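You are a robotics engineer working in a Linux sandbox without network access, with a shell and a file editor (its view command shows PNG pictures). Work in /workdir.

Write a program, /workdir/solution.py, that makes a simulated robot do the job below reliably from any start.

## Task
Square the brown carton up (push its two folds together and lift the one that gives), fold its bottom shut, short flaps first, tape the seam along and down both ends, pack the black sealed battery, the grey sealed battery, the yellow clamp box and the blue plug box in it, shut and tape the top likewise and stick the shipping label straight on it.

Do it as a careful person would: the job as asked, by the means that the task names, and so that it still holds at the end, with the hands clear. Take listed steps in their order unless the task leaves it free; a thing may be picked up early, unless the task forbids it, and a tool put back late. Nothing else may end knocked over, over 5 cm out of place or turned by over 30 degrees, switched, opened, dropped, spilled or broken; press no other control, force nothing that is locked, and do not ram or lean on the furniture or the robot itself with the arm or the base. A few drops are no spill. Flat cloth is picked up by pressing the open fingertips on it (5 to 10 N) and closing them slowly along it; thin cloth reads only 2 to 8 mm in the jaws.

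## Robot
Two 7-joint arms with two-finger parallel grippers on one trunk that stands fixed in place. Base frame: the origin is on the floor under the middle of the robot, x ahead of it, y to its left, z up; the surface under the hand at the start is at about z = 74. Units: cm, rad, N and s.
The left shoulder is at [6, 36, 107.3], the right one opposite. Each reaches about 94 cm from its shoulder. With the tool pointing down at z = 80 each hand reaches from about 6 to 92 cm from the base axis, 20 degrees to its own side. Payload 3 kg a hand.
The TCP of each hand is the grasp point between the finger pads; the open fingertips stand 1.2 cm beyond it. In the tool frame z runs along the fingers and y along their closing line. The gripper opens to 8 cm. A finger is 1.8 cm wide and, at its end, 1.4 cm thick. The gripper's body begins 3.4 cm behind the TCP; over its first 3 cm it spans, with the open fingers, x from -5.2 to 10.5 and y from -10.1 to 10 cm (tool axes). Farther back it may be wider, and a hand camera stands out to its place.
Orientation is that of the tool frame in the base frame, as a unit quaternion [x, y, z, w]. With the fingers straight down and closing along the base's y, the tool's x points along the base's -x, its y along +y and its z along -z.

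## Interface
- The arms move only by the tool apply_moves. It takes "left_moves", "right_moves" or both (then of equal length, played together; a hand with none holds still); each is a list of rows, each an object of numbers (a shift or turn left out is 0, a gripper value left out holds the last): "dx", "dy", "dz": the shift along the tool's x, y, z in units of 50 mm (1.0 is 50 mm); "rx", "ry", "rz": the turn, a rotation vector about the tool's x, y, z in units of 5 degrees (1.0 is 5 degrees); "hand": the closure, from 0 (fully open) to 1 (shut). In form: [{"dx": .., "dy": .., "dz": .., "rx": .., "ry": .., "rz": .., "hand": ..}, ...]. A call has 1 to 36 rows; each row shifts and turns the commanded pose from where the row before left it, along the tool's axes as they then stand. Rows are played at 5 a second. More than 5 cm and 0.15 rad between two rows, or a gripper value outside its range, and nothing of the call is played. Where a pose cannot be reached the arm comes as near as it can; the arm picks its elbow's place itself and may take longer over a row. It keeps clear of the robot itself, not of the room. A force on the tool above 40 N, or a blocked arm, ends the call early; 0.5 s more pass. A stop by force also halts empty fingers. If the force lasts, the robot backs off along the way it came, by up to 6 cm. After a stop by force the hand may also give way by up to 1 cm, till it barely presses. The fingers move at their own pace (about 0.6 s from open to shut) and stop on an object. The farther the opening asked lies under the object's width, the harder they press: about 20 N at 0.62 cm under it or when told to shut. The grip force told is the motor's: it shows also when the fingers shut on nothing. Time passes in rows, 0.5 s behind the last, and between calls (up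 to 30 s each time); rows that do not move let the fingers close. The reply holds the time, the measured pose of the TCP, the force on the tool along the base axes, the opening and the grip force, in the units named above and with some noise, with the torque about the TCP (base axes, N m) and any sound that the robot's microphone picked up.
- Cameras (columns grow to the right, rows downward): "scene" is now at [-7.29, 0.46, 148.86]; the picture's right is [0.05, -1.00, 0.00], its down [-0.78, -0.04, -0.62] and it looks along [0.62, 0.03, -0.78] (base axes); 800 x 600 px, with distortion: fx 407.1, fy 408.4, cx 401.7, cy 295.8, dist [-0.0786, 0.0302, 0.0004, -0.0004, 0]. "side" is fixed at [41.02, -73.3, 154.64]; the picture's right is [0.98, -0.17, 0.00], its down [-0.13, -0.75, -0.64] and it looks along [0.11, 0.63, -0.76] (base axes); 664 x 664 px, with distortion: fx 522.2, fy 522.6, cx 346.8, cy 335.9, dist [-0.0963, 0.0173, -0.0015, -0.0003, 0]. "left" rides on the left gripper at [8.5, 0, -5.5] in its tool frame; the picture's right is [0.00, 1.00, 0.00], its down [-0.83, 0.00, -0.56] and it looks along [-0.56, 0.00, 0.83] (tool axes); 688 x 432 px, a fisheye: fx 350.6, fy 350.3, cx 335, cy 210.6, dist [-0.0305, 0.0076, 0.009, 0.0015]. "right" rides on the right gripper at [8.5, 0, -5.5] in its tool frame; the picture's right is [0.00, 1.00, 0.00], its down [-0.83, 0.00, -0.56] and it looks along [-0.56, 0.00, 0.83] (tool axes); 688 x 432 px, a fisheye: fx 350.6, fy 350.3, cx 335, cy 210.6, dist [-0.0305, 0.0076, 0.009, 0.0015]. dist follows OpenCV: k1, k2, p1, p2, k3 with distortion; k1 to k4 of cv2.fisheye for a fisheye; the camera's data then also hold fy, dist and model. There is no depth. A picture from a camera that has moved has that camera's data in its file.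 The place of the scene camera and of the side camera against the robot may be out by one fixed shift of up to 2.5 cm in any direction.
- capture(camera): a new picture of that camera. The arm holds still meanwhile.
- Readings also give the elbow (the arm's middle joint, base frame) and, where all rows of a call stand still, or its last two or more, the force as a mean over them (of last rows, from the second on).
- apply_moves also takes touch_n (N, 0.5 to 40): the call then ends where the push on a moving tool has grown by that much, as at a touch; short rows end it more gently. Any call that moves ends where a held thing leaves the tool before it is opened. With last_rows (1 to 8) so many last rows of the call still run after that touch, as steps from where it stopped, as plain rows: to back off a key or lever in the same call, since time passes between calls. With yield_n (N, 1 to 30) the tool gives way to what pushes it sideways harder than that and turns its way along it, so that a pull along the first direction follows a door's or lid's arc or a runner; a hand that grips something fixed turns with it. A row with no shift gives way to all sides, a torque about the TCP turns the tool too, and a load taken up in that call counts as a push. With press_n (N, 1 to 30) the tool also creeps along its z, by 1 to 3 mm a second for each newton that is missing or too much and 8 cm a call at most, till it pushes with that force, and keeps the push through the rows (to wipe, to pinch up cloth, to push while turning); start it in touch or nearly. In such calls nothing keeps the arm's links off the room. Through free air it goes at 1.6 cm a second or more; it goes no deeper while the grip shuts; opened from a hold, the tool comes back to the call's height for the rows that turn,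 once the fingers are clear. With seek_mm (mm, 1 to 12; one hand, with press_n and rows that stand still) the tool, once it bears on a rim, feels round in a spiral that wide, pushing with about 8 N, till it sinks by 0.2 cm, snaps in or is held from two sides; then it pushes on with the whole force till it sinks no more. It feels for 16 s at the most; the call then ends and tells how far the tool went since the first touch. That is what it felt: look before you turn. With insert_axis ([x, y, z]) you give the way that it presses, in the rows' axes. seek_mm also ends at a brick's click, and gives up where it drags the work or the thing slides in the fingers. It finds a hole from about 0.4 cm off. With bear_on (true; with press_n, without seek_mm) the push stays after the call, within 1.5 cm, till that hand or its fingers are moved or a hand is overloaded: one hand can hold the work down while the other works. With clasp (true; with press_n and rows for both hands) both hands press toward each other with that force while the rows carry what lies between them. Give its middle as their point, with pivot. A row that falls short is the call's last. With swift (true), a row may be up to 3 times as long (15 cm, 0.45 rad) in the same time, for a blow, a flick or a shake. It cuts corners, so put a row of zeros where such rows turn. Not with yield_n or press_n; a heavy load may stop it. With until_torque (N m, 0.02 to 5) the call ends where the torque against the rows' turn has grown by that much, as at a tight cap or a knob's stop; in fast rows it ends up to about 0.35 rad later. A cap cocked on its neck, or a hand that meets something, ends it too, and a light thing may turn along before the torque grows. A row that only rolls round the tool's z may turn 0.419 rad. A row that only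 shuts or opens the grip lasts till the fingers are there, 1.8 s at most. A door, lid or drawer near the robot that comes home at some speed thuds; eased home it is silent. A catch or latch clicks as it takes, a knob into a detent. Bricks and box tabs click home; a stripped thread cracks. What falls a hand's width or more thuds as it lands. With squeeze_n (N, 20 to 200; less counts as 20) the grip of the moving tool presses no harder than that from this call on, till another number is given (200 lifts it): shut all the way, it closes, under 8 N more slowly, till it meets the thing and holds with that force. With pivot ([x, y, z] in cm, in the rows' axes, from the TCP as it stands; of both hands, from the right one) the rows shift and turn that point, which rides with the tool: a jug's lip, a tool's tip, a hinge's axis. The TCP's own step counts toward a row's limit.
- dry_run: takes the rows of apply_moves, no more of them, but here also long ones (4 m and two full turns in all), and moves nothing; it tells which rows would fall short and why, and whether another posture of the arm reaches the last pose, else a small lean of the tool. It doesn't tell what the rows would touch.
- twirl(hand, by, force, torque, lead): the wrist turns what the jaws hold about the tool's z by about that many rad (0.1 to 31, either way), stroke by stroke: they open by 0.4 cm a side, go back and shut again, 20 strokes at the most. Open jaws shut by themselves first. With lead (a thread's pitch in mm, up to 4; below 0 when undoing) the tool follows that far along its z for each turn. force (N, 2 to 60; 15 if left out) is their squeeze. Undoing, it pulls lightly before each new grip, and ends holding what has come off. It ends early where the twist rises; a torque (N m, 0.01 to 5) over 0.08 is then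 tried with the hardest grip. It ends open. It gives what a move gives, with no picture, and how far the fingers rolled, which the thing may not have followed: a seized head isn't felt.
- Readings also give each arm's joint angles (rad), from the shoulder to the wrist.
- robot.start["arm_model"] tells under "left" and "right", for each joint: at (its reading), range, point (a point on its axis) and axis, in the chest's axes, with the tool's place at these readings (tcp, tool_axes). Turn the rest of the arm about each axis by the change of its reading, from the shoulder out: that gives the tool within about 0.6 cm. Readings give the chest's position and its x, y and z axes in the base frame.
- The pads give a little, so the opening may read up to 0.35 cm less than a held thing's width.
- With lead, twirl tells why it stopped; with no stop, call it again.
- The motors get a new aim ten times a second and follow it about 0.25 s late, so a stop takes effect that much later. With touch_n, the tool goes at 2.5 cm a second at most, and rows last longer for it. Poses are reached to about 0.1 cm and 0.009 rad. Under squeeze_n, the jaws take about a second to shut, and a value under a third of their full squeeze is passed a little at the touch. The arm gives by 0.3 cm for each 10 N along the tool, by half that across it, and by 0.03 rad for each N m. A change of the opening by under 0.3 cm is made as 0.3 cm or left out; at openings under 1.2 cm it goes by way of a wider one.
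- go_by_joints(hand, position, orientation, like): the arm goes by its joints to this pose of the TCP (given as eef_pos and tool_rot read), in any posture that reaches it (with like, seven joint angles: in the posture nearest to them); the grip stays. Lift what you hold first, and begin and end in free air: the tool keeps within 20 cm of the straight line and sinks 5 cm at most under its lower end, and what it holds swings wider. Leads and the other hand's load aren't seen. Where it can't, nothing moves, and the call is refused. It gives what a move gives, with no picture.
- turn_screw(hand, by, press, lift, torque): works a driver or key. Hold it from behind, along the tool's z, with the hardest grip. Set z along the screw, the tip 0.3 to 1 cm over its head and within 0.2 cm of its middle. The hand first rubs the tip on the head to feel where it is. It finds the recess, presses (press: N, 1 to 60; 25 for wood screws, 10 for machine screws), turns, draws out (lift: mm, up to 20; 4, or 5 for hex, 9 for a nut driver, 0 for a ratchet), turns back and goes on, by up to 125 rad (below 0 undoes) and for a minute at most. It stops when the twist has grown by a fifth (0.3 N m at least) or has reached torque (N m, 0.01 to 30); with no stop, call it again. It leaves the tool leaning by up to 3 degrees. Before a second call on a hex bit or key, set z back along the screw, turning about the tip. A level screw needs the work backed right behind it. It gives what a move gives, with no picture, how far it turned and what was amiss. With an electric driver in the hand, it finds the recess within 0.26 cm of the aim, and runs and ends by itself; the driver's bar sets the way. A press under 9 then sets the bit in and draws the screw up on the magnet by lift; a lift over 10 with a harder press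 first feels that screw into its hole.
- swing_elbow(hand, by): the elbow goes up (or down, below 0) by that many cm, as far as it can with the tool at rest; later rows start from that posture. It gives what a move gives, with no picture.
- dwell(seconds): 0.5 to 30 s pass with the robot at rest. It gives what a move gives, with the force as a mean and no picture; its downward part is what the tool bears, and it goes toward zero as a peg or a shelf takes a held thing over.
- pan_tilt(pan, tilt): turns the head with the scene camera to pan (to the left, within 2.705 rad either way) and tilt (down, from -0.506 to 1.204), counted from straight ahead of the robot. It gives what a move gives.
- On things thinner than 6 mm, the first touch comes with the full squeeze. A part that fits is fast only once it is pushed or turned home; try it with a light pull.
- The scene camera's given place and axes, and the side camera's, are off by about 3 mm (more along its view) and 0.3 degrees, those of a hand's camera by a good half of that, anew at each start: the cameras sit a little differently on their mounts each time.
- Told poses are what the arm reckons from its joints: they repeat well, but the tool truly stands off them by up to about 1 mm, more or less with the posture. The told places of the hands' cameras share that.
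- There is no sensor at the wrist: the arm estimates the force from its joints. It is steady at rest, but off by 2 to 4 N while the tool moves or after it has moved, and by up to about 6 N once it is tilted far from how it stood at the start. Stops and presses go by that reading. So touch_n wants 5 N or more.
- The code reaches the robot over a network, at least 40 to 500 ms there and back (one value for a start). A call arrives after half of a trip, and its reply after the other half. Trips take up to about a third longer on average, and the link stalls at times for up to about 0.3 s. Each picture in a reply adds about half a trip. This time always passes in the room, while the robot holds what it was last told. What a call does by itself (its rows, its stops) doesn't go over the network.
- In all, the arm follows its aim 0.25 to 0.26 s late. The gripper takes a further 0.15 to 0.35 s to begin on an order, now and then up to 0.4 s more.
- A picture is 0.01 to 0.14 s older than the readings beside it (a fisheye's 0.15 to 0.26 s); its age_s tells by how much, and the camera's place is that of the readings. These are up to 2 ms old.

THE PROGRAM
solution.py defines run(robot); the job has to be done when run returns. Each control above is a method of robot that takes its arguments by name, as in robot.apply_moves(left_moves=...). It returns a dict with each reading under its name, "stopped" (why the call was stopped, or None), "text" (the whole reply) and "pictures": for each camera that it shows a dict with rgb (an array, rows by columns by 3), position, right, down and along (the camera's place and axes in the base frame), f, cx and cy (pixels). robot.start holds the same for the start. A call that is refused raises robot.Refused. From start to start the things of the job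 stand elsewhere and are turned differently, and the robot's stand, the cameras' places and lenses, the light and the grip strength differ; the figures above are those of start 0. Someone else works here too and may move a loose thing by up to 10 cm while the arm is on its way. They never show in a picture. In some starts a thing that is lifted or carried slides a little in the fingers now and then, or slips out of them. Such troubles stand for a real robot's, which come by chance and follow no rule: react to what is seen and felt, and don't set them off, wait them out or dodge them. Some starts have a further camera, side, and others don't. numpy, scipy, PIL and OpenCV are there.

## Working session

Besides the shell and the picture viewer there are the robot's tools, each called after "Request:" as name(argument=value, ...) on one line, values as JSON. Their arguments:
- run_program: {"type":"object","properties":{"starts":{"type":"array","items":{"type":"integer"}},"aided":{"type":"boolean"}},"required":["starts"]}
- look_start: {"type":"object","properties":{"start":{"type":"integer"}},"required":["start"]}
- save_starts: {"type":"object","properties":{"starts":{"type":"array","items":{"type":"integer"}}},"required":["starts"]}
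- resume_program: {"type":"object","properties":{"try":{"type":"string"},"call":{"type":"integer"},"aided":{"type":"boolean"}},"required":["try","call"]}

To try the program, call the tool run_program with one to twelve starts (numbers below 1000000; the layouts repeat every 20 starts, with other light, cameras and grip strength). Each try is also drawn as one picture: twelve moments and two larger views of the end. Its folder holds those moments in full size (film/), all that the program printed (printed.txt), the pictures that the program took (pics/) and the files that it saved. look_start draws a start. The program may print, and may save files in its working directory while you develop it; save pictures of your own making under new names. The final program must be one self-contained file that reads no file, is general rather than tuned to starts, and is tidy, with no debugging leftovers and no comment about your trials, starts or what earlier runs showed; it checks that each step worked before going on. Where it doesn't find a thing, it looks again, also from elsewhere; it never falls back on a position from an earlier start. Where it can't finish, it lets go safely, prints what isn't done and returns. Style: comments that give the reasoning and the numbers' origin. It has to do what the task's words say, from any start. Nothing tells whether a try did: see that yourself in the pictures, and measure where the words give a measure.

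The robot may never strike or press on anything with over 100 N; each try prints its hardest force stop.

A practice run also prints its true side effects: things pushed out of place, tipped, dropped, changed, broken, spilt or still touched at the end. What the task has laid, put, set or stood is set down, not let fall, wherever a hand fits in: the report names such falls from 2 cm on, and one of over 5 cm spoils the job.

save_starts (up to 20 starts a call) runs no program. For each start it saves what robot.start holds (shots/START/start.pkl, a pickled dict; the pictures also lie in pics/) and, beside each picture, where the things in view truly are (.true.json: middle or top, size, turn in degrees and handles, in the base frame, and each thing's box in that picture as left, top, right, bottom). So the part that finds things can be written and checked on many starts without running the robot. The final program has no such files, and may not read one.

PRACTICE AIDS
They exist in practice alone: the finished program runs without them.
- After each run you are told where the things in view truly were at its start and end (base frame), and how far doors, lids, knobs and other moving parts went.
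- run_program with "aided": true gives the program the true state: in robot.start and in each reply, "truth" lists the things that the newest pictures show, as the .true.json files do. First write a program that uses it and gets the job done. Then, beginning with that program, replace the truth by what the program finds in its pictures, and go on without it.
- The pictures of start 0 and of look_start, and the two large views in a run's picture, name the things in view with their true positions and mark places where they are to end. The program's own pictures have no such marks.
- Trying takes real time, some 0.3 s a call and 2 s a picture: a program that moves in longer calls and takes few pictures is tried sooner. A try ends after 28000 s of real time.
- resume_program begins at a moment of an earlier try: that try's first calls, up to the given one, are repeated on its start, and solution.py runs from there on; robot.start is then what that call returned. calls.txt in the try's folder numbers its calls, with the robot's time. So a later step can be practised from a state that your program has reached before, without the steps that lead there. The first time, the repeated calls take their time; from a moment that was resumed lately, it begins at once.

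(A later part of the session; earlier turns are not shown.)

View /workdir/v/a.png

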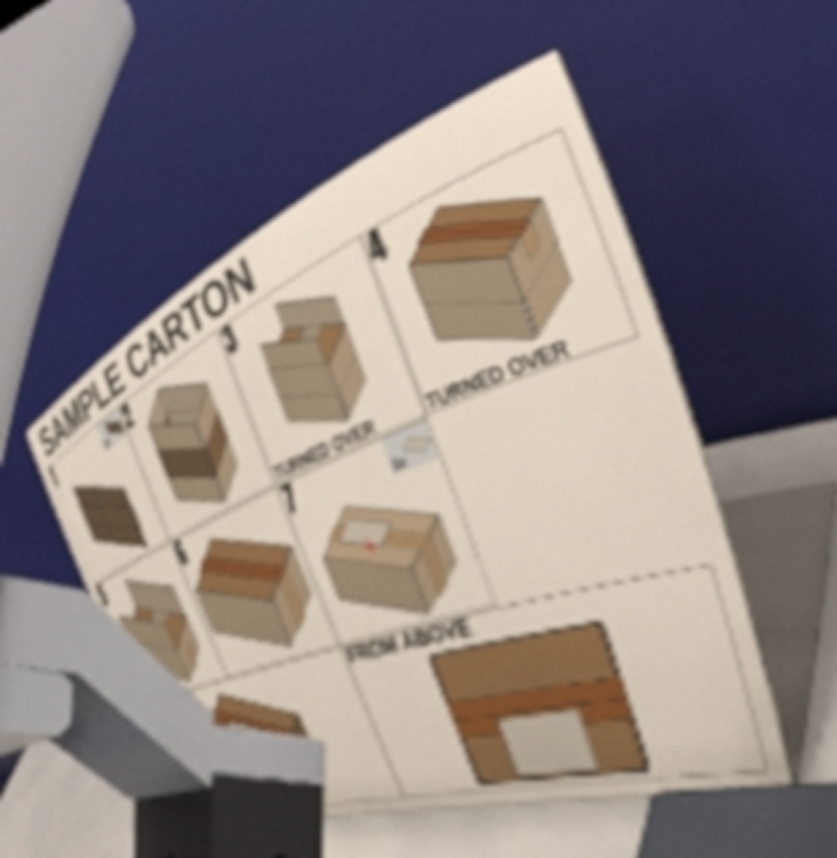

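```bash
cd /workdir && ls && wc -l p1_core.py p2_vision.py p3_job.py && cat mk && cat p1_core.py
```

```text
aid.py
base.py
cam.py
camlib.py
col.py
cv.py
dbg.py
e1.py
e10.py
e11.py
e12.py
e13.py
e2.py
e3.py
e4.py
e5.py
e6.py
e7.py
e8.py
e9.py
ed.py
fs.py
fs2.py
g1.py
g2.py
k1.py
k2.py
k3.py
k4.py
k5.py
kin.py
lays.json
ld.py
lg
lq
ls_
mk
mont.py
p1_core.py
p2_vision.py
p3_job.py
pics
runs
rv.py
shots
solution.py
start0
sv.py
t1.py
t10.py
t2.py
t3.py
t4.py
t5.py
t6.py
t7.py
t8.py
t9.py
tl.py
v
vt.py
x1.py
  278 p1_core.py
  491 p2_vision.py
 1036 p3_job.py
 1805 total
#!/usr/bin/env python3
"""mk [final] | mk [last=N] [run step]"""
import sys,json,glob
a=sys.argv[1:]; src=''.join(open('/workdir/'+f).read() for f in ('p1_core.py','p2_vision.py','p3_job.py'))
if a!=['final']:
    last=99; res=None
    ex=open('/workdir/'+a.pop(0)[2:]).read() if a and a[0].startswith('x=') else ''
    if a and a[0].startswith('last='): last=int(a.pop(0)[5:])
    if a:
        d=glob.glob('/workdir/runs/'+a[0]+'*')[0]; res=[r for r in map(json.loads,open(d+'/steps.jsonl')) if r['step']==int(a[1])][0]
        c=[l.split() for l in open(d+'/calls.txt') if l[0].isdigit()]
        print('try',d.split('/')[-1],'call',[l[0] for l in c if float(l[1])<=res['t']+.051 and l[3]!='dry_run'][-1])
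    src+=open('/workdir/dbg.py').read()+'RESUME = %r\nLAST = %d\n'%(res,last)
    if ex: src+=ex+'\ndef run(robot):\n    j=Job(robot); _job[0]=j; vars(j).update(_load(RESUME["state"])); experiment(j,j.arms)\n'
compile(src,'s','exec'); open('/workdir/solution.py','w').write(src)
"""Erects a flat carton, packs it, tapes it shut and labels it, with two arms.

Lengths are in cm, forces in N and angles in degrees unless said otherwise. A pose is a pair
(position, rotation matrix) of a hand's TCP in the base frame. The sizes of the carton, the
goods, the tape gun and the label are those of the things themselves; where they stand is taken
from pictures alone.
"""
import contextlib
import itertools
import math

import cv2
import numpy as np
from scipy.spatial.transform import Rotation

X, Y, Z = np.eye(3)
HANDS = ('left', 'right')
SIDE = {'left': 1, 'right': -1}
TABLE = 74.0                        # height of the table's top
OPEN = 8.0                          # widest opening of the jaws


class Trouble(Exception):
    """A step did not come out as it should."""


# ------------------------------------------------------------------------------ geometry

def V(*values):
    return np.array(values, float)


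def sin(deg):
    return math.sin(math.radians(deg))


def cos(deg):
    return math.cos(math.radians(deg))


def unit(v):
    return np.asarray(v, float) / np.linalg.norm(v)


def wrap(deg, period=360.0):
    return (deg + period / 2) % period - period / 2


def heading(deg):
    return V(cos(deg), sin(deg), 0)


def bearing(v):
    return math.degrees(math.atan2(v[1], v[0]))


def rot(axis, deg):
    return Rotation.from_rotvec(unit(axis) * math.radians(deg)).as_matrix()


def angle_between(a, b):
    return math.degrees(Rotation.from_matrix(a.T @ b).magnitude())


def frame(z, x):
    """The axes whose z is `z` and whose x lies as near to `x` as it can."""
    z = unit(z)
    x = unit(x - z * (x @ z))
    return np.column_stack([x, np.cross(z, x), z])


def slant(toward, deg):
    """The direction that leaves the straight way down by `deg` toward a level direction."""
    return toward * sin(deg) - Z * cos(deg)


DOWN = frame(-Z, -X)
# The middle of the fingertips' end and its two corners, in the tool's axes.
TIP, TIP_FORE, TIP_AFT = V(0, 0, 1.2), V(0.9, 0, 1.2), V(-0.9, 0, 1.2)


def put(point, axes, part):
    """The pose that brings `part` of the hand to `point`."""
    return point - axes @ part, axes


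def shifted(pose, by):
    return pose[0] + by, pose[1]


def backed(pose, by):
    return shifted(pose, -by * pose[1][:, 2])


def rolled(hand, deg):
    """Fingers down, and the camera turned outward from the robot's side by `deg`.

    The last joint allows about -90 to 190.
    """
    return frame(-Z, heading(180 - SIDE[hand] * deg))


def swing_and_roll(hand, axes):
    """Splits an orientation into its slant (a rotation vector) and its outward roll."""
    about = np.cross(-Z, axes[:, 2])
    swing = about / (np.linalg.norm(about) + 1e-9) * math.acos(np.clip(-axes[2, 2], -1, 1))
    x = Rotation.from_rotvec(-swing).apply(axes[:, 0].copy())
    return swing, 60 + wrap(SIDE[hand] * (180 - bearing(x)) - 60)


def way_over(hand, start, goal, height):
    """Up to that height over the table, across and down; the wrist rolls the way it can."""
    up, over = (V(p[0], p[1], max(p[2], TABLE + height)) for p in (start[0], goal[0]))
    (swing, roll), (swing_to, roll_to) = (swing_and_roll(hand, pose[1]) for pose in (start, goal))
    halfway = Rotation.from_rotvec((swing + swing_to) / 2).as_matrix() @ rolled(hand, (roll + roll_to) / 2)
    return [(up, start[1]), ((up + over) / 2, halfway), (over, goal[1]), goal]


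class Place:
    """A frame that stands on the table; calling it turns a pose in that frame into a base pose."""

    def __init__(self, x, y, yaw):
        self.x, self.y, self.yaw = x, y, yaw
        self.origin, self.axes = V(x, y, TABLE), rot(Z, yaw)

    def __call__(self, point, axes, part=V(0, 0, 0)):
        return put(self.point(point), self.axes @ axes, part)

    def point(self, local):
        return self.origin + np.asarray(local, float) @ self.axes.T

    def local(self, point):
        return (np.asarray(point, float) - self.origin) @ self.axes

    def apart(self, other):
        return math.hypot(self.x - other.x, self.y - other.y)

    def __repr__(self):
        return '(%.1f, %.1f, %.1f deg)' % (self.x, self.y, self.yaw)


# ------------------------------------------------------------------------------ moving

class Arms:
    """Turns poses into the relative rows of apply_moves, and keeps the newest readings."""

    def __init__(self, robot):
        self.robot = robot
        self.now = dict(robot.start)
        self.aim = {hand: self.pose(hand) for hand in HANDS}
        self.asked = {hand: self.gap(hand) for hand in HANDS}
        self.heard = ''

    def pose(self, hand):
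        return (V(*self.now[hand + '_eef_pos']),
                Rotation.from_quat(self.now[hand + '_tool_rot']).as_matrix())

    def force(self, hand):
        return V(*self.now[hand + '_force'])

    def torque(self, hand):
        return V(*self.now[hand + '_wrist_torque'])

    def gap(self, hand):
        return self.now[hand + '_finger_gap']

    def take(self, reply):
        self.now.update(reply)
        self.heard += ' ' + str(reply.get('heard') or '')
        return reply

    def settle(self, *hands):
        """After a stop or a press the robot goes on from where the hand is, not from its aim.

        A turn of under 1.5 degrees is only the wrist's give, and the robot's own aim has none.
        """
        for hand in hands:
            (position, axes), aimed = self.pose(hand), self.aim[hand][1]
            self.aim[hand] = position, aimed if angle_between(axes, aimed) < 1.5 else axes

    @staticmethod
    def rows(start, path):
        (p, axes), rows = start, []
        for q, turned, gap in path:
            shift = axes.T @ (q - p) / 5.0
            turn = np.degrees(Rotation.from_matrix(axes.T @ turned).as_rotvec()) / 5.0
            row = dict(zip(('dx', 'dy', 'dz', 'rx', 'ry', 'rz'), map(float, [*shift, *turn])))
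            if gap is not None:
                row['hand'] = float(np.clip(1 - gap / OPEN, 0, 1))
            rows.append(row)
            p, axes = q, turned
        return rows

    def paths(self, ways, step, turn, gap):
        """Cuts the ways into rows of at most `step` cm and `turn` degrees, the hands in time."""
        last = {hand: self.aim[hand] for hand in ways}
        paths = {hand: [] for hand in ways}
        for k in range(max(map(len, ways.values()))):
            goals = {hand: way[min(k, len(way) - 1)] for hand, way in ways.items()}
            count = max(max(1, math.ceil(np.linalg.norm(goal[0] - last[hand][0]) / step),
                            math.ceil(angle_between(goal[1], last[hand][1]) / turn))
                        for hand, goal in goals.items())
            for hand, goal in goals.items():
                p, axes = last[hand]
                about = Rotation.from_matrix(axes.T @ goal[1]).as_rotvec()
                for part in np.arange(1, count + 1) / count:
                    paths[hand].append((p + (goal[0] - p) * part,
                                        axes @ Rotation.from_rotvec(about * part).as_matrix(),
                                        goal[2] if len(goal) > 2 else gap))
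                last[hand] = goal[:2]
        return paths

    def go(self, left=None, right=None, step=4.5, turn=8.0, gap=None, may_stop=False, **options):
        """Moves one hand or both through poses (each may carry an opening as a third entry).

        Returns whether it stopped early, if that is allowed or asked for with touch_n.
        """
        ways = {hand: way if isinstance(way, list) else [way]
                for hand, way in zip(HANDS, (left, right)) if way is not None}
        paths = self.paths(ways, step, turn, gap)
        self.heard = ''
        for first in range(0, len(next(iter(paths.values()))), 36):
            parts = {hand: path[first:first + 36] for hand, path in paths.items()}
            moves = {hand + '_moves': self.rows(self.aim[hand], part) for hand, part in parts.items()}
            reply = self.take(self.robot.apply_moves(**moves, **options))
            for hand, part in parts.items():
                self.aim[hand] = part[-1][:2]
                if part[-1][2] is not None:
                    self.asked[hand] = part[-1][2]
            stopped, short = reply.get('stopped'), any('out of reach' in key for key in reply)
            missed = short and not stopped and not all(map(self.near_aim, ways))
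            if stopped or short or 'press_n' in options:
                self.settle(*ways)
            if missed and not may_stop:
                raise Trouble('a pose is out of reach')
            if stopped and not may_stop and 'touch_n' not in options:
                raise Trouble(stopped)
            if stopped or missed:
                return True
        return False

    def near_aim(self, hand):
        """The robot keeps a wide margin round itself; a fingertip's width less serves as well."""
        (position, axes), aim = self.pose(hand), self.aim[hand]
        return np.linalg.norm(position - aim[0]) < 1.4 and angle_between(axes, aim[1]) < 5

    def one(self, hand, way, **options):
        return self.go(**{hand: way}, **options)

    def travel(self, height, gap=None, may_stop=False, **goals):
        self.go(**{hand: way_over(hand, self.aim[hand], goal, height) for hand, goal in goals.items()},
                gap=gap, may_stop=may_stop)
        self.settle(*goals)

    def unwind(self, hand, pose):
        """Takes the pose with the elbow up: long moves leave the joints wound toward their stops."""
        like = V(0, -0.6, 0, 2.55, 0, 1.2, -0.8)
        if np.abs(V(*self.now[hand + '_joint angles']) - like).max() > 0.6:
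            self.take(self.robot.go_by_joints(hand=hand, position=pose[0].tolist(), like=like.tolist(),
                                              orientation=Rotation.from_matrix(pose[1]).as_quat().tolist()))
            self.aim[hand] = pose
            self.settle(hand)

    def reaches(self, hand, way):
        rows = self.rows(self.aim[hand], [(*pose, None) for pose in way])
        return not any('fall short' in key for key in self.robot.dry_run(**{hand + '_moves': rows}))

    def jaws(self, gap, *hands, **options):
        self.take(self.robot.apply_moves(**{hand + '_moves': [dict(hand=float(1 - gap / OPEN))]
                                            for hand in hands}, **options))
        self.asked.update({hand: gap for hand in hands})

    def bear(self, hand, newtons, rows=5):
        """Presses along the fingers and keeps the push while the other hand works."""
        self.one(hand, [self.aim[hand]] * rows, press_n=newtons, bear_on=True)

    def wait(self, seconds):
        self.take(self.robot.dwell(seconds=seconds))
```

```bash
cd /workdir && cat p2_vision.py
```

```text
# ------------------------------------------------------------------------------ pictures

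CAMERA_AT = V(8.5, 0, -5.5)         # a hand's camera and its line of sight, in the tool's axes
CAMERA_ALONG = V(-0.5625, 0, 0.8268)


def look_pose(eye, target, back):
    """The pose from which a hand's camera at `eye` looks at `target`, the tool's x toward `back`."""
    axes = frame(target - eye, back) @ frame(CAMERA_ALONG, X).T
    return put(eye, axes, CAMERA_AT)


def ramp(value, zero, one):
    return np.clip((value - zero) / (one - zero), 0, 1)


def sample(image, uv):
    uv = np.asarray(uv, np.float32)
    return cv2.remap(image, uv[..., 0], uv[..., 1], cv2.INTER_LINEAR)


class View:
    """A picture with its camera. Colours are logarithms of ratios to the table's light grey,
    which takes out the camera's exposure and colour cast."""

    def __init__(self, data, shift=V(0, 0, 0), hand=None):
        self.eye = V(*data['position']) + shift
        self.axes = np.array([data['right'], data['down'], data['along']], float)
        self.focal = V(data['f'], data.get('fy', data['f']))
        self.middle = V(data['cx'], data['cy'])
        self.fisheye = data.get('model') == 'fisheye'
        self.dist = V(*data.get('dist', [0] * 5))
        rgb = cv2.GaussianBlur(np.asarray(data['rgb'], np.float32), (0, 0), 0.8)
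        self.size = rgb.shape[1::-1]
        grid = np.dstack(np.meshgrid(np.arange(1.5, self.size[0], 4), np.arange(1.5, self.size[1], 4)))
        rays = self.rays(grid).reshape(*grid.shape[:2], 3)
        seen = self.past_fingers(rays, *hand) if hand else np.ones(grid.shape[:2], bool)
        seen &= sample(rgb, grid).max(2) > 6            # a fisheye's corners are black
        self.seen = cv2.resize(seen.astype(np.float32), self.size)
        log = np.log(rgb + 4)                           # the 4 keeps dark pixels from running wild
        log -= self.table_colour(sample(log, grid), rays, seen)
        self.rgb = np.exp(log)
        self.light = log.mean(2)
        self.red, self.yellow = log[..., 0] - log[..., 1], log[..., 1] - log[..., 2]
        self.maps = {}

    def project(self, points):
        c = (np.asarray(points, float) - self.eye) @ self.axes.T
        k = self.dist
        if self.fisheye:
            r = np.hypot(c[..., 0], c[..., 1]) + 1e-9
            t = np.minimum(np.arctan2(r, c[..., 2]), 1.5)
            xy = c[..., :2] * (t * (1 + k[0] * t**2 + k[1] * t**4 + k[2] * t**6 + k[3] * t**8) / r)[..., None]
        else:
            x, y = np.moveaxis(np.clip(c[..., :2] / np.maximum(c[..., 2:], 1e-3), -1.6, 1.6), -1, 0)
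            r2 = x * x + y * y
            gain = 1 + k[0] * r2 + k[1] * r2**2 + k[4] * r2**3
            xy = np.stack([x * gain + 2 * k[2] * x * y + k[3] * (r2 + 2 * x * x),
                           y * gain + k[2] * (r2 + 2 * y * y) + 2 * k[3] * x * y], -1)
        return xy * self.focal + self.middle

    def rays(self, uv):
        lens = np.array([[self.focal[0], 0, self.middle[0]], [0, self.focal[1], self.middle[1]], [0, 0, 1]])
        undo = cv2.fisheye.undistortPoints if self.fisheye else cv2.undistortPoints
        flat = undo(np.asarray(uv, float).reshape(-1, 1, 2), lens, self.dist).reshape(-1, 2)
        return np.c_[flat, np.ones(len(flat))] @ self.axes

    @staticmethod
    def past_fingers(rays, axes, gap):
        """Which rays miss the hand's own fingers, whose near faces lie at x = 0.9 (1.3 with a margin)."""
        d = rays @ axes
        far = (1.3 - CAMERA_AT[0]) / np.minimum(d[..., 0], -1e-6)
        y, z = far * d[..., 1], CAMERA_AT[2] + far * d[..., 2]
        return (z > 1.7) | ((z > -1.8) & (np.abs(y) < 0.75 * (gap / 2 - 0.5)))

    def table_colour(self, log, rays, seen):
        """The colour of the lighter half of the nearly grey pixels where the table should be."""
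        spot = self.eye + rays * ((TABLE - self.eye[2]) / np.minimum(rays[..., 2:], -1e-6))
        grey = seen & (np.abs(np.diff(log, axis=2) + 0.04).max(2) < 0.14)
        there = grey & (np.abs(spot[..., 0] - 65) < 30) & (np.abs(spot[..., 1]) < 52)
        pixels = log[there if there.sum() > 200 else grey if grey.sum() > 50 else seen]
        return np.median(pixels[pixels.mean(1) >= np.median(pixels.mean(1))], axis=0)

    def shade(self):
        """The table's own brightness, which falls off in soft shadows and toward the corners."""
        light, red, yellow = (cv2.resize(m, None, fx=0.125, fy=0.125, interpolation=cv2.INTER_AREA)
                              for m in (self.light, self.red, self.yellow))
        bare = (np.abs(red) < 0.05) & (np.abs(yellow) < 0.04) & (light > -0.6) & (light < 0.2)
        for _ in range(2):
            weight = bare.astype(np.float32) + 1e-4
            level = cv2.GaussianBlur(np.where(bare, light, 0) * weight, (0, 0), 4) / cv2.GaussianBlur(weight, (0, 0), 4)
            bare &= light > level - 0.08
        return cv2.resize(level, self.size)

    def colour(self, kind):
        """Two maps from 0 to 1: how much a pixel is of that colour, and one that drops at its edge.

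        Against the table (red over green, green over blue) card reads (0.2, 0.3), tape
        (0.4, 0.6), the yellow box (0.2, 1.0), the blue one (-0.4, -0.6) and the gun (0.7, 0);
        in brightness the grey battery reads -0.3 to -0.8 and the black one -0.8 to -1.5.
        """
        if kind not in self.maps:
            red, yellow = self.red, self.yellow
            warm, off_brown = 0.55 * red + 0.83 * yellow, np.abs(0.83 * red - 0.55 * yellow)
            grey = np.maximum(ramp(np.hypot(red, yellow + 0.06), 0.26, 0.16), ramp(red - np.abs(yellow), 0.2, 0.4))
            edge = None
            if kind == 'brown':
                area = ramp(warm, 0.10, 0.26) * ramp(off_brown, 0.30, 0.18)
            elif kind == 'tape':
                area = ramp(warm, 0.50, 0.60) * ramp(off_brown, 0.30, 0.18)
            elif kind == 'yellow':
                area = ramp(yellow - red, 0.25, 0.55)
            elif kind == 'blue':
                area = ramp(-red - yellow, 0.2, 0.5)
            elif kind == 'red':
                area = ramp(red - np.abs(yellow), 0.15, 0.42)
            elif kind == 'cream':
                area = ramp(yellow, 0.0, 0.035) * ramp(self.light, -1.3, -0.9)
            elif kind == 'white':
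                area = ramp(self.light, -0.9, -0.2) * ramp(np.abs(warm), 0.28, 0.12)
            else:
                dark = self.shade() - self.light
                if kind == 'black':
                    area, edge = grey * ramp(dark, 0.55, 0.85), grey * ramp(dark, 0, 0.75)
                else:
                    area, edge = grey * ramp(dark, 0.10, 0.24) * ramp(dark, 1.2, 0.9), grey * ramp(dark, 0, 0.4)
            self.maps[kind] = area.astype(np.float32), (area if edge is None else edge).astype(np.float32)
        return self.maps[kind]

    def share(self, kind, points):
        """The part of these points that shows the colour; nan where they can't be seen."""
        uv = self.project(np.reshape(points, (1, -1, 3)))
        seen = sample(self.seen, uv) > 0.9
        return float(sample(self.colour(kind)[0], uv)[seen].mean()) if seen.mean() > 0.3 else math.nan


# ------------------------------------------------------------------------------ fitting shapes
# A shape is an array of flat four-sided faces. It is first slid over the coloured area of the
# pictures, then its outline is drawn onto their edges.

def face(corner, a, b):
    return [corner, corner + a, corner + a + b, corner + b]


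def block(low, high):
    low, high = V(*low), V(*high)
    sides = np.diag(high - low)
    return np.array([face(start, sign * sides[k - 1], sign * sides[k - 2])
                     for k in range(3) for start, sign in ((low, 1), (high, -1))])


def disc(middle, radius):
    rim = [middle + radius * heading(a) for a in range(0, 360, 15)]
    return np.array([[rim[k], rim[k + 1], rim[-k - 2], rim[-k - 1]] for k in range(11)])


def overlap(views, kind, faces):
    """The area (cm2) that the shape covers in the right colour, less that in a wrong one."""
    t = np.arange(3)[:, None] / 3
    rims = (faces[:, :, None] * (1 - t) + np.roll(faces, -1, 1)[:, :, None] * t).reshape(len(faces), -1, 3)
    total = 0.0
    for view in views:
        uv = view.project(rims)
        low = np.clip(uv.min((0, 1)), 0, view.size).astype(int)
        high = np.clip(uv.max((0, 1)) + 2, 0, view.size).astype(int)
        if (high - low).min() < 2:
            continue
        mask = np.zeros((high - low)[::-1], np.uint8)
        for rim in np.round((uv - low) * 8).astype(np.int32):
            cv2.fillPoly(mask, [rim], 1, shift=3)
        if ('vote', kind) not in view.maps:
            view.maps['vote', kind] = (2 * view.colour(kind)[0] - 1) * view.seen
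        votes = view.maps['vote', kind][low[1]:high[1], low[0]:high[0]]
        pixel = np.linalg.norm(faces.mean((0, 1)) - view.eye) / view.focal[0]
        total += cv2.mean(votes, mask)[0] * cv2.countNonZero(mask) * pixel**2
    return total


def climb(worth, start, steps, halvings=3):
    """Pattern search for the greatest worth."""
    best, steps = V(*start), V(*steps)
    most = worth(best)
    for _ in range(halvings + 1):
        for _ in range(12):
            before = most
            for change in np.diag(steps)[steps > 0]:
                for trial in (best + change, best - change):
                    value = worth(trial)
                    if value > most:
                        best, most = trial, value
                        break
            if most == before:
                break
        steps = steps / 2
    return best, most


def outline(view, faces, spacing=5.0):
    """Points on the shape's silhouette: face, corner, part of the edge, and outward normal in the picture."""
    ends = np.roll(faces, -1, 1)
    counts = np.clip(np.linalg.norm(view.project(ends) - view.project(faces), axis=2) / spacing, 1, 40).astype(int)
    which, corner = np.divmod(np.repeat(np.arange(counts.size), counts.ravel()), 4)
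    part = np.concatenate([(np.arange(n) + 0.5) / n for n in counts.ravel()])[:, None]
    along = ends[which, corner] - faces[which, corner]
    points = faces[which, corner] + part * along
    sight = points - view.eye
    across = np.cross(along, sight)
    across *= (np.linalg.norm(sight, axis=1) / view.focal[0] / (np.linalg.norm(across, axis=1) + 1e-9))[:, None]
    fences = np.cross(faces - view.eye, ends - view.eye).reshape(-1, 3)

    def covered(rays):
        side = (rays @ fences.T).reshape(len(rays), -1, 4)
        return ((side > 0).all(2) | (side < 0).all(2)).any(1)

    ahead, behind = covered(sight + 0.7 * across), covered(sight - 0.7 * across)
    uv = view.project(points)
    tangent = view.project(points + 0.01 * along) - uv
    normal = tangent[:, ::-1] * (1, -1) / (np.linalg.norm(tangent, axis=1, keepdims=True) + 1e-9)
    outward = view.project(points + across * np.where(behind, 1, -1)[:, None]) - uv
    normal *= np.sign((normal * outward).sum(1))[:, None]
    keep = (ahead != behind) & (sample(view.seen, uv[None])[0] > 0.99)
    return which[keep], corner[keep], part[keep], normal[keep]


def on_edges(faces, which, corner, part):
    return faces[which, corner] * (1 - part) + faces[which, (corner + 1) % 4] * part


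def find_edges(view, kind, uv, normal, reach):
    """How far along each normal (px) the colour ends at a sharp edge; nan where it doesn't."""
    offsets = np.arange(-reach - 3, reach + 3.1, 0.5)
    line = uv[:, None] + normal[:, None] * offsets[:, None]
    rgb, inside = sample(view.rgb, line), sample(view.colour(kind)[1], line)
    sharp = np.linalg.norm(rgb[:, 7:-3] - rgb[:, 3:-7], axis=2) / (np.linalg.norm(rgb[:, 5:-5], axis=2) + 0.5)
    drop = inside[:, :-10] - inside[:, 10:]
    offsets = offsets[5:-5]
    good = (drop > (0.15 if kind in ('grey', 'black') else 0.35)) & (sample(view.seen, line)[:, 5:-5] > 0.99)
    rows = np.arange(len(uv))
    best = (sharp * drop * good * np.exp(-(offsets / (1.5 * reach))**2))[:, 1:-1].argmax(1) + 1
    before, peak, after = (np.linalg.norm(rgb[rows, best + k + 7] - rgb[rows, best + k + 3], axis=1) for k in (-1, 0, 1))
    fine = np.clip((after - before) / np.maximum(4 * peak - 2 * before - 2 * after, 1e-6), -1.5, 1.5)
    return np.where(good[rows, best] & (sharp[rows, best] > 0.035), offsets[best] + 0.5 * fine, np.nan)


def refine(views, kind, shape, start, spread, reaches=(1.2, 0.8, 0.5, 0.35)):
    """Least squares on the outline. `spread` tells how far each number may be off its start.

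    Returns the numbers, and the part of the outline that lies on an edge within 0.3 cm.
    """
    start, spread = V(*start), V(*spread)
    best, support = start.copy(), 0.0
    for reach in reaches:
        faces, marks = shape(best), []
        for view in views:
            *where, normal = outline(view, faces)
            if len(normal):
                pixel = np.linalg.norm(faces.mean((0, 1)) - view.eye) / view.focal[0]
                uv = view.project(on_edges(faces, *where))
                found = find_edges(view, kind, uv, normal, int(np.clip(reach / pixel, 3, 30)))
                marks.append((view, where, normal, (uv * normal).sum(1) + found, pixel))
        if not marks:
            return start, 0.0

        def misses(numbers):
            moved = shape(numbers)
            return np.concatenate([((view.project(on_edges(moved, *where)) * normal).sum(1) - edge) * pixel
                                   for view, where, normal, edge, pixel in marks])

        miss = misses(best)
        hit = ~np.isnan(miss)
        slope = np.column_stack([(misses(best + 0.01 * change) - miss)[hit] * 100 for change in np.diag(spread)])
        step = np.zeros(len(best))
        for scale in (reach, reach / 2, reach / 3):
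            # Neighbouring points share their errors, so each counts as if it were 0.4 cm off.
            weight = 1 / (1 + ((miss[hit] + slope @ step) / scale)**2)**2 / 0.4**2
            step = np.linalg.solve(slope.T @ (slope * weight[:, None]) + np.eye(len(best)),
                                   -slope.T @ (weight * miss[hit]) - (best - start) / spread)
        best = best + step * spread
        support = float((np.abs(miss[hit] + slope @ step) < 0.3).sum() / max(len(miss), 12))
    return best, support


def standing(faces):
    """A rigid shape as a function of x, y and yaw."""
    return lambda numbers: Place(*numbers[:3]).point(faces)


def match(views, kind, faces, starts, steps=(1.6, 1.6, 16)):
    """The best place of a rigid shape near these starts, and how well it fits there (0 to 1)."""
    shape = standing(faces)
    rough = max((climb(lambda p: overlap(views, kind, shape(p)), start, steps, 2) for start in starts),
                key=lambda found: found[1])[0]
    numbers, support = refine(views, kind, shape, rough, (2, 2, 15))
    inner = faces.mean((0, 1)) + 0.7 * (faces - faces.mean((0, 1)))
    filled = [view.share(kind, Place(*numbers).point([inner, (inner + inner.mean(1, keepdims=True)) / 2] * 1))
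              for view in views]
    filled = [value for value in filled if not math.isnan(value)]
    return Place(*numbers), support * min(1.0, np.mean(filled) / 0.7) if filled else 0.0


# A plan of the table in cells of 0.5 cm: rows along x, columns along y.
PLAN_X, PLAN_Y = np.arange(10, 125, 0.5), np.arange(-100, 100, 0.5)
PLAN = np.dstack(np.meshgrid(PLAN_X, PLAN_Y, indexing='ij'))


def plan_of(view, image):
    return sample(image * view.seen, view.project(np.dstack([PLAN, np.full(PLAN.shape[:2], TABLE)])))


def spots(view, kind, height, blur, within, count):
    """The places where the colour is densest, taken to lie at that height over the table."""
    dense = cv2.GaussianBlur(plan_of(view, view.colour(kind)[0]) * within, (0, 0), 2 * blur)
    found = []
    while len(found) < count and dense.max() > 0.2:
        spot = PLAN[np.unravel_index(dense.argmax(), dense.shape)]
        found.append(spot + (view.eye[:2] - spot) * height / (view.eye[2] - TABLE))
        dense[np.linalg.norm(PLAN - spot, axis=2) < 4 * blur] = 0
    return found


# ------------------------------------------------------------------------------ the things

# Colour, length, width and height of the goods.
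GOODS = {'yellow clamp box': ('yellow', 8.5, 5.0, 4.0), 'blue plug box': ('blue', 8.0, 4.5, 4.5),
         'black sealed battery': ('black', 9.7, 4.3, 5.2), 'grey sealed battery': ('grey', 9.7, 2.5, 5.2)}
TERMINALS = 0.6                     # they stand out of a battery's top by this much

# The carton: half its length and width to the middle of the board, the board and a flap's width.
LONG, SHORT, BOARD, FLAP = 12.17, 8.68, 0.35, 8.6
# The height of the short flaps' creases when it stands on its open top flaps, and on its shut bottom.
ON_FLAPS, ON_BOTTOM = 18.3, 9.95
# Flat or as a tube its frame lies in the middle of the long wall that is on the table, with x
# toward the fold that has to be lifted. The upper layer's slots lie one short wall from the other fold.
FLAT = block((-11.9, -13.7, 0), (29.1, 13.7, 0.9))
SLOT = 2 * SHORT - LONG

# The tape gun lies on its side: the red handle and the red hub of the roll.
HUB = V(3.62, 1.02, 5.55)
GUN = np.concatenate([block((-15.2, -2.8, 1.4), (-2.3, -0.85, 4.4)), disc(HUB, 3.75)])
# The label lies on its feeder, x pointing away from its free end.
LABEL_HIGH = 7.5
LABEL = np.array([face(V(-5.7, -3.8, 0), 11.4 * X, 7.6 * Y)])
# The face of the instruction card leans back from its foot.
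LEAFLET = np.array([face(V(0, -21, 0), 42 * Y, V(15.7, 0, 26.5))])
FEEDER = block((-3.0, -5.9, 0), (8.3, 5.9, LABEL_HIGH))


def tube(numbers):
    """The carton lying with open ends: x, y, yaw and the angle of its short walls."""
    rise = 2 * (SHORT + BOARD / 2) * V(cos(numbers[3]), 0, sin(numbers[3]))
    near, along, deep = V(-LONG - BOARD / 2, -13.55, 0), (2 * LONG + BOARD) * X, 27.1 * Y
    return Place(*numbers[:3]).point([face(near, along, deep), face(near + rise, along, deep),
                                      face(near, rise, deep), face(near + along, rise, deep)])


def carton(numbers, crease):
    """The standing carton: x, y, yaw, its skew, and how far the flaps at +y, -y, +x and -x are folded in."""
    a, b = LONG + BOARD / 2, SHORT + BOARD / 2
    faces = [face(V(-a, -b, 0), 2 * a * X, 2 * b * Y)]
    for (out, along, far, half, high), fold in zip(((Y, X, b, a, crease + BOARD), (-Y, X, b, a, crease + BOARD),
                                                    (X, Y, a, b, crease), (-X, Y, a, b, crease)), numbers[4:]):
        faces.append(face(far * out - half * along, 2 * half * along, high * Z))
        half -= 0.4
        faces.append(face((far - 0.1) * out - half * along + high * Z, 2 * half * along,
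                          FLAP * (Z * cos(fold) - out * sin(fold))))
    faces = np.array(faces)
    faces[..., 0] += faces[..., 1] * sin(numbers[3])
    return Place(*numbers[:3]).point(faces)


class Item:
    """One of the goods as it lies: `size` is along its place's x, along its y, and upward."""

    def __init__(self, name, place, size):
        self.name, self.place, self.size = name, place, size

    def faces(self):
        return self.place.point(item_faces(self.size))


def item_faces(size):
    return block((-size[0] / 2, -size[1] / 2, 0), (size[0] / 2, size[1] / 2, size[2]))


def see_item(views, name, starts):
    """Tries the three faces it may lie on; the one it is meant to stand on wins a near tie."""
    kind, long, wide, high = GOODS[name]
    best, best_fit = None, 0.0
    for size, doubt in (((long, wide, high), 0), ((long, high, wide), 0.08), ((max(wide, high), min(wide, high), long), 0.12)):
        place, fit = match(views, kind, item_faces(size), starts)
        if fit - doubt > best_fit:
            best, best_fit = Item(name, place, size), fit - doubt
        if best_fit > 0.9:
            break
    return best, best_fit


def search_item(view, name, within):
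    found = [see_item([view], name, [(*spot, yaw) for yaw in (0, 60, 120)])
             for spot in spots(view, GOODS[name][0], 2.5, 1.5, within, 3)]
    return max(found + [(None, 0.0)], key=lambda pair: pair[1])


def search_flat(view, within):
    """The flat carton, turned the way its dark slots tell."""
    middle = FLAT.mean((0, 1))
    spot = spots(view, 'brown', 0.9, 7, within, 1)
    if not spot:
        return None, 0.0
    place, fit = match([view], 'brown', FLAT - middle * X, [(*spot[0], yaw) for yaw in (0, 60, 120)], (3, 3, 16))
    ways = [Place(*(place.origin - middle[0] * heading(yaw))[:2], wrap(yaw)) for yaw in (place.yaw, place.yaw + 180)]

    def slot_depth(way):
        lines = [[(SLOT + du, v, 1.3) for v in (-12, -10, -8, -6, 6, 8, 10, 12)] for du in np.arange(-2, 2.1, 0.2)]
        light = sample(view.light, view.project(way.point(lines))).mean(1)
        return np.median(light) - light.min()

    return max(ways, key=slot_depth), fit


def search_gun(view, within):
    found = [match([view], 'red', GUN, [(*(spot - (rot(Z, yaw) @ HUB)[:2]), yaw) for yaw in range(0, 360, 30)])
             for spot in spots(view, 'red', 5.6, 2, within, 2)]
    return max(found + [(None, 0.0)], key=lambda pair: pair[1])


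def see_label(views, starts):
    """The label on its feeder: a white patch in a dark block."""
    def worth(numbers):
        place = Place(*numbers)
        return overlap(views, 'black', place.point(FEEDER)) - 2 * overlap(views, 'black', place.point(LABEL + LABEL_HIGH * Z))

    rough = max((climb(worth, start, (2, 2, 12)) for start in starts), key=lambda found: found[1])[0]
    numbers, support = refine(views, 'white', standing(LABEL + LABEL_HIGH * Z), rough, (2, 2, 15))
    return Place(*numbers), support


def search_label(view, within):
    found = [see_label([view], [(spot[0] + dx, spot[1], yaw) for dx in (-3, 2) for yaw in (-25, 0, 25)])
             for spot in spots(view, 'black', 5, 4, within, 3)]
    return max(found + [(None, 0.0)], key=lambda pair: pair[1])


def table_edges(view):
    """The rectangle (front, back, right, left) that holds the most light grey and the least else."""
    bare = (np.abs(view.red) < 0.09) & (np.abs(view.yellow) < 0.09) & (view.light > -0.42)
    votes = plan_of(view, bare.astype(np.float32)) - 0.45
    rows, columns = slice(None), slice(*np.searchsorted(PLAN_Y, (-55, 55)))

    def best_run(values):
        sums = np.r_[0, np.cumsum(values)]
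        end = int((sums - np.minimum.accumulate(sums)).argmax())
        return slice(int(sums[:end + 1].argmin()), end)

    for _ in range(2):
        rows = best_run((votes[:, columns] - 0.1).sum(1))
        columns = best_run(votes[rows].sum(0))
    if rows.stop - rows.start < 80 or columns.stop - columns.start < 160:
        return None
    return PLAN_X[rows.start], PLAN_X[rows.stop - 1], PLAN_Y[columns.start], PLAN_Y[columns.stop - 1]


def on_table(edges, margin=0.0):
    front, back, right, left = edges
    return ((PLAN[..., 0] > front + margin) & (PLAN[..., 0] < back - margin)
            & (PLAN[..., 1] > right + margin) & (PLAN[..., 1] < left - margin))


def hidden_by(view, faces, margin):
    """The cells of the plan that this shape hides from the view."""
    points = faces.reshape(-1, 3)
    shadow = view.eye + (points - view.eye) * ((TABLE - view.eye[2]) / (points[:, 2:] - view.eye[2]))
    return footprint(shadow, margin)


def footprint(points, margin=0.0):
    """The cells of the plan within `margin` of the points' convex hull."""
    cells = (np.reshape(points, (-1, 3))[:, 1::-1] - (PLAN_Y[0], PLAN_X[0])) * 2
    mask = np.ones(PLAN.shape[:2], np.uint8)
    cv2.fillConvexPoly(mask, cv2.convexHull(np.round(cells).astype(np.int32)), 0)
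    return cv2.distanceTransform(mask, cv2.DIST_L2, 5) <= 2 * margin


def search_leaflet(view, edges):
    """The instruction card stands at the back of the table, cream against the table and the wall."""
    shape = standing(LEAFLET)
    starts = [(x, y, 0) for x in np.arange(55, edges[1] - 10, 8) for y in np.arange(edges[2] + 20, edges[3] - 19, 10)]
    starts.sort(key=lambda start: -overlap([view], 'cream', shape(start)))
    return match([view], 'cream', LEAFLET, starts[:3], (4, 4, 8))
```

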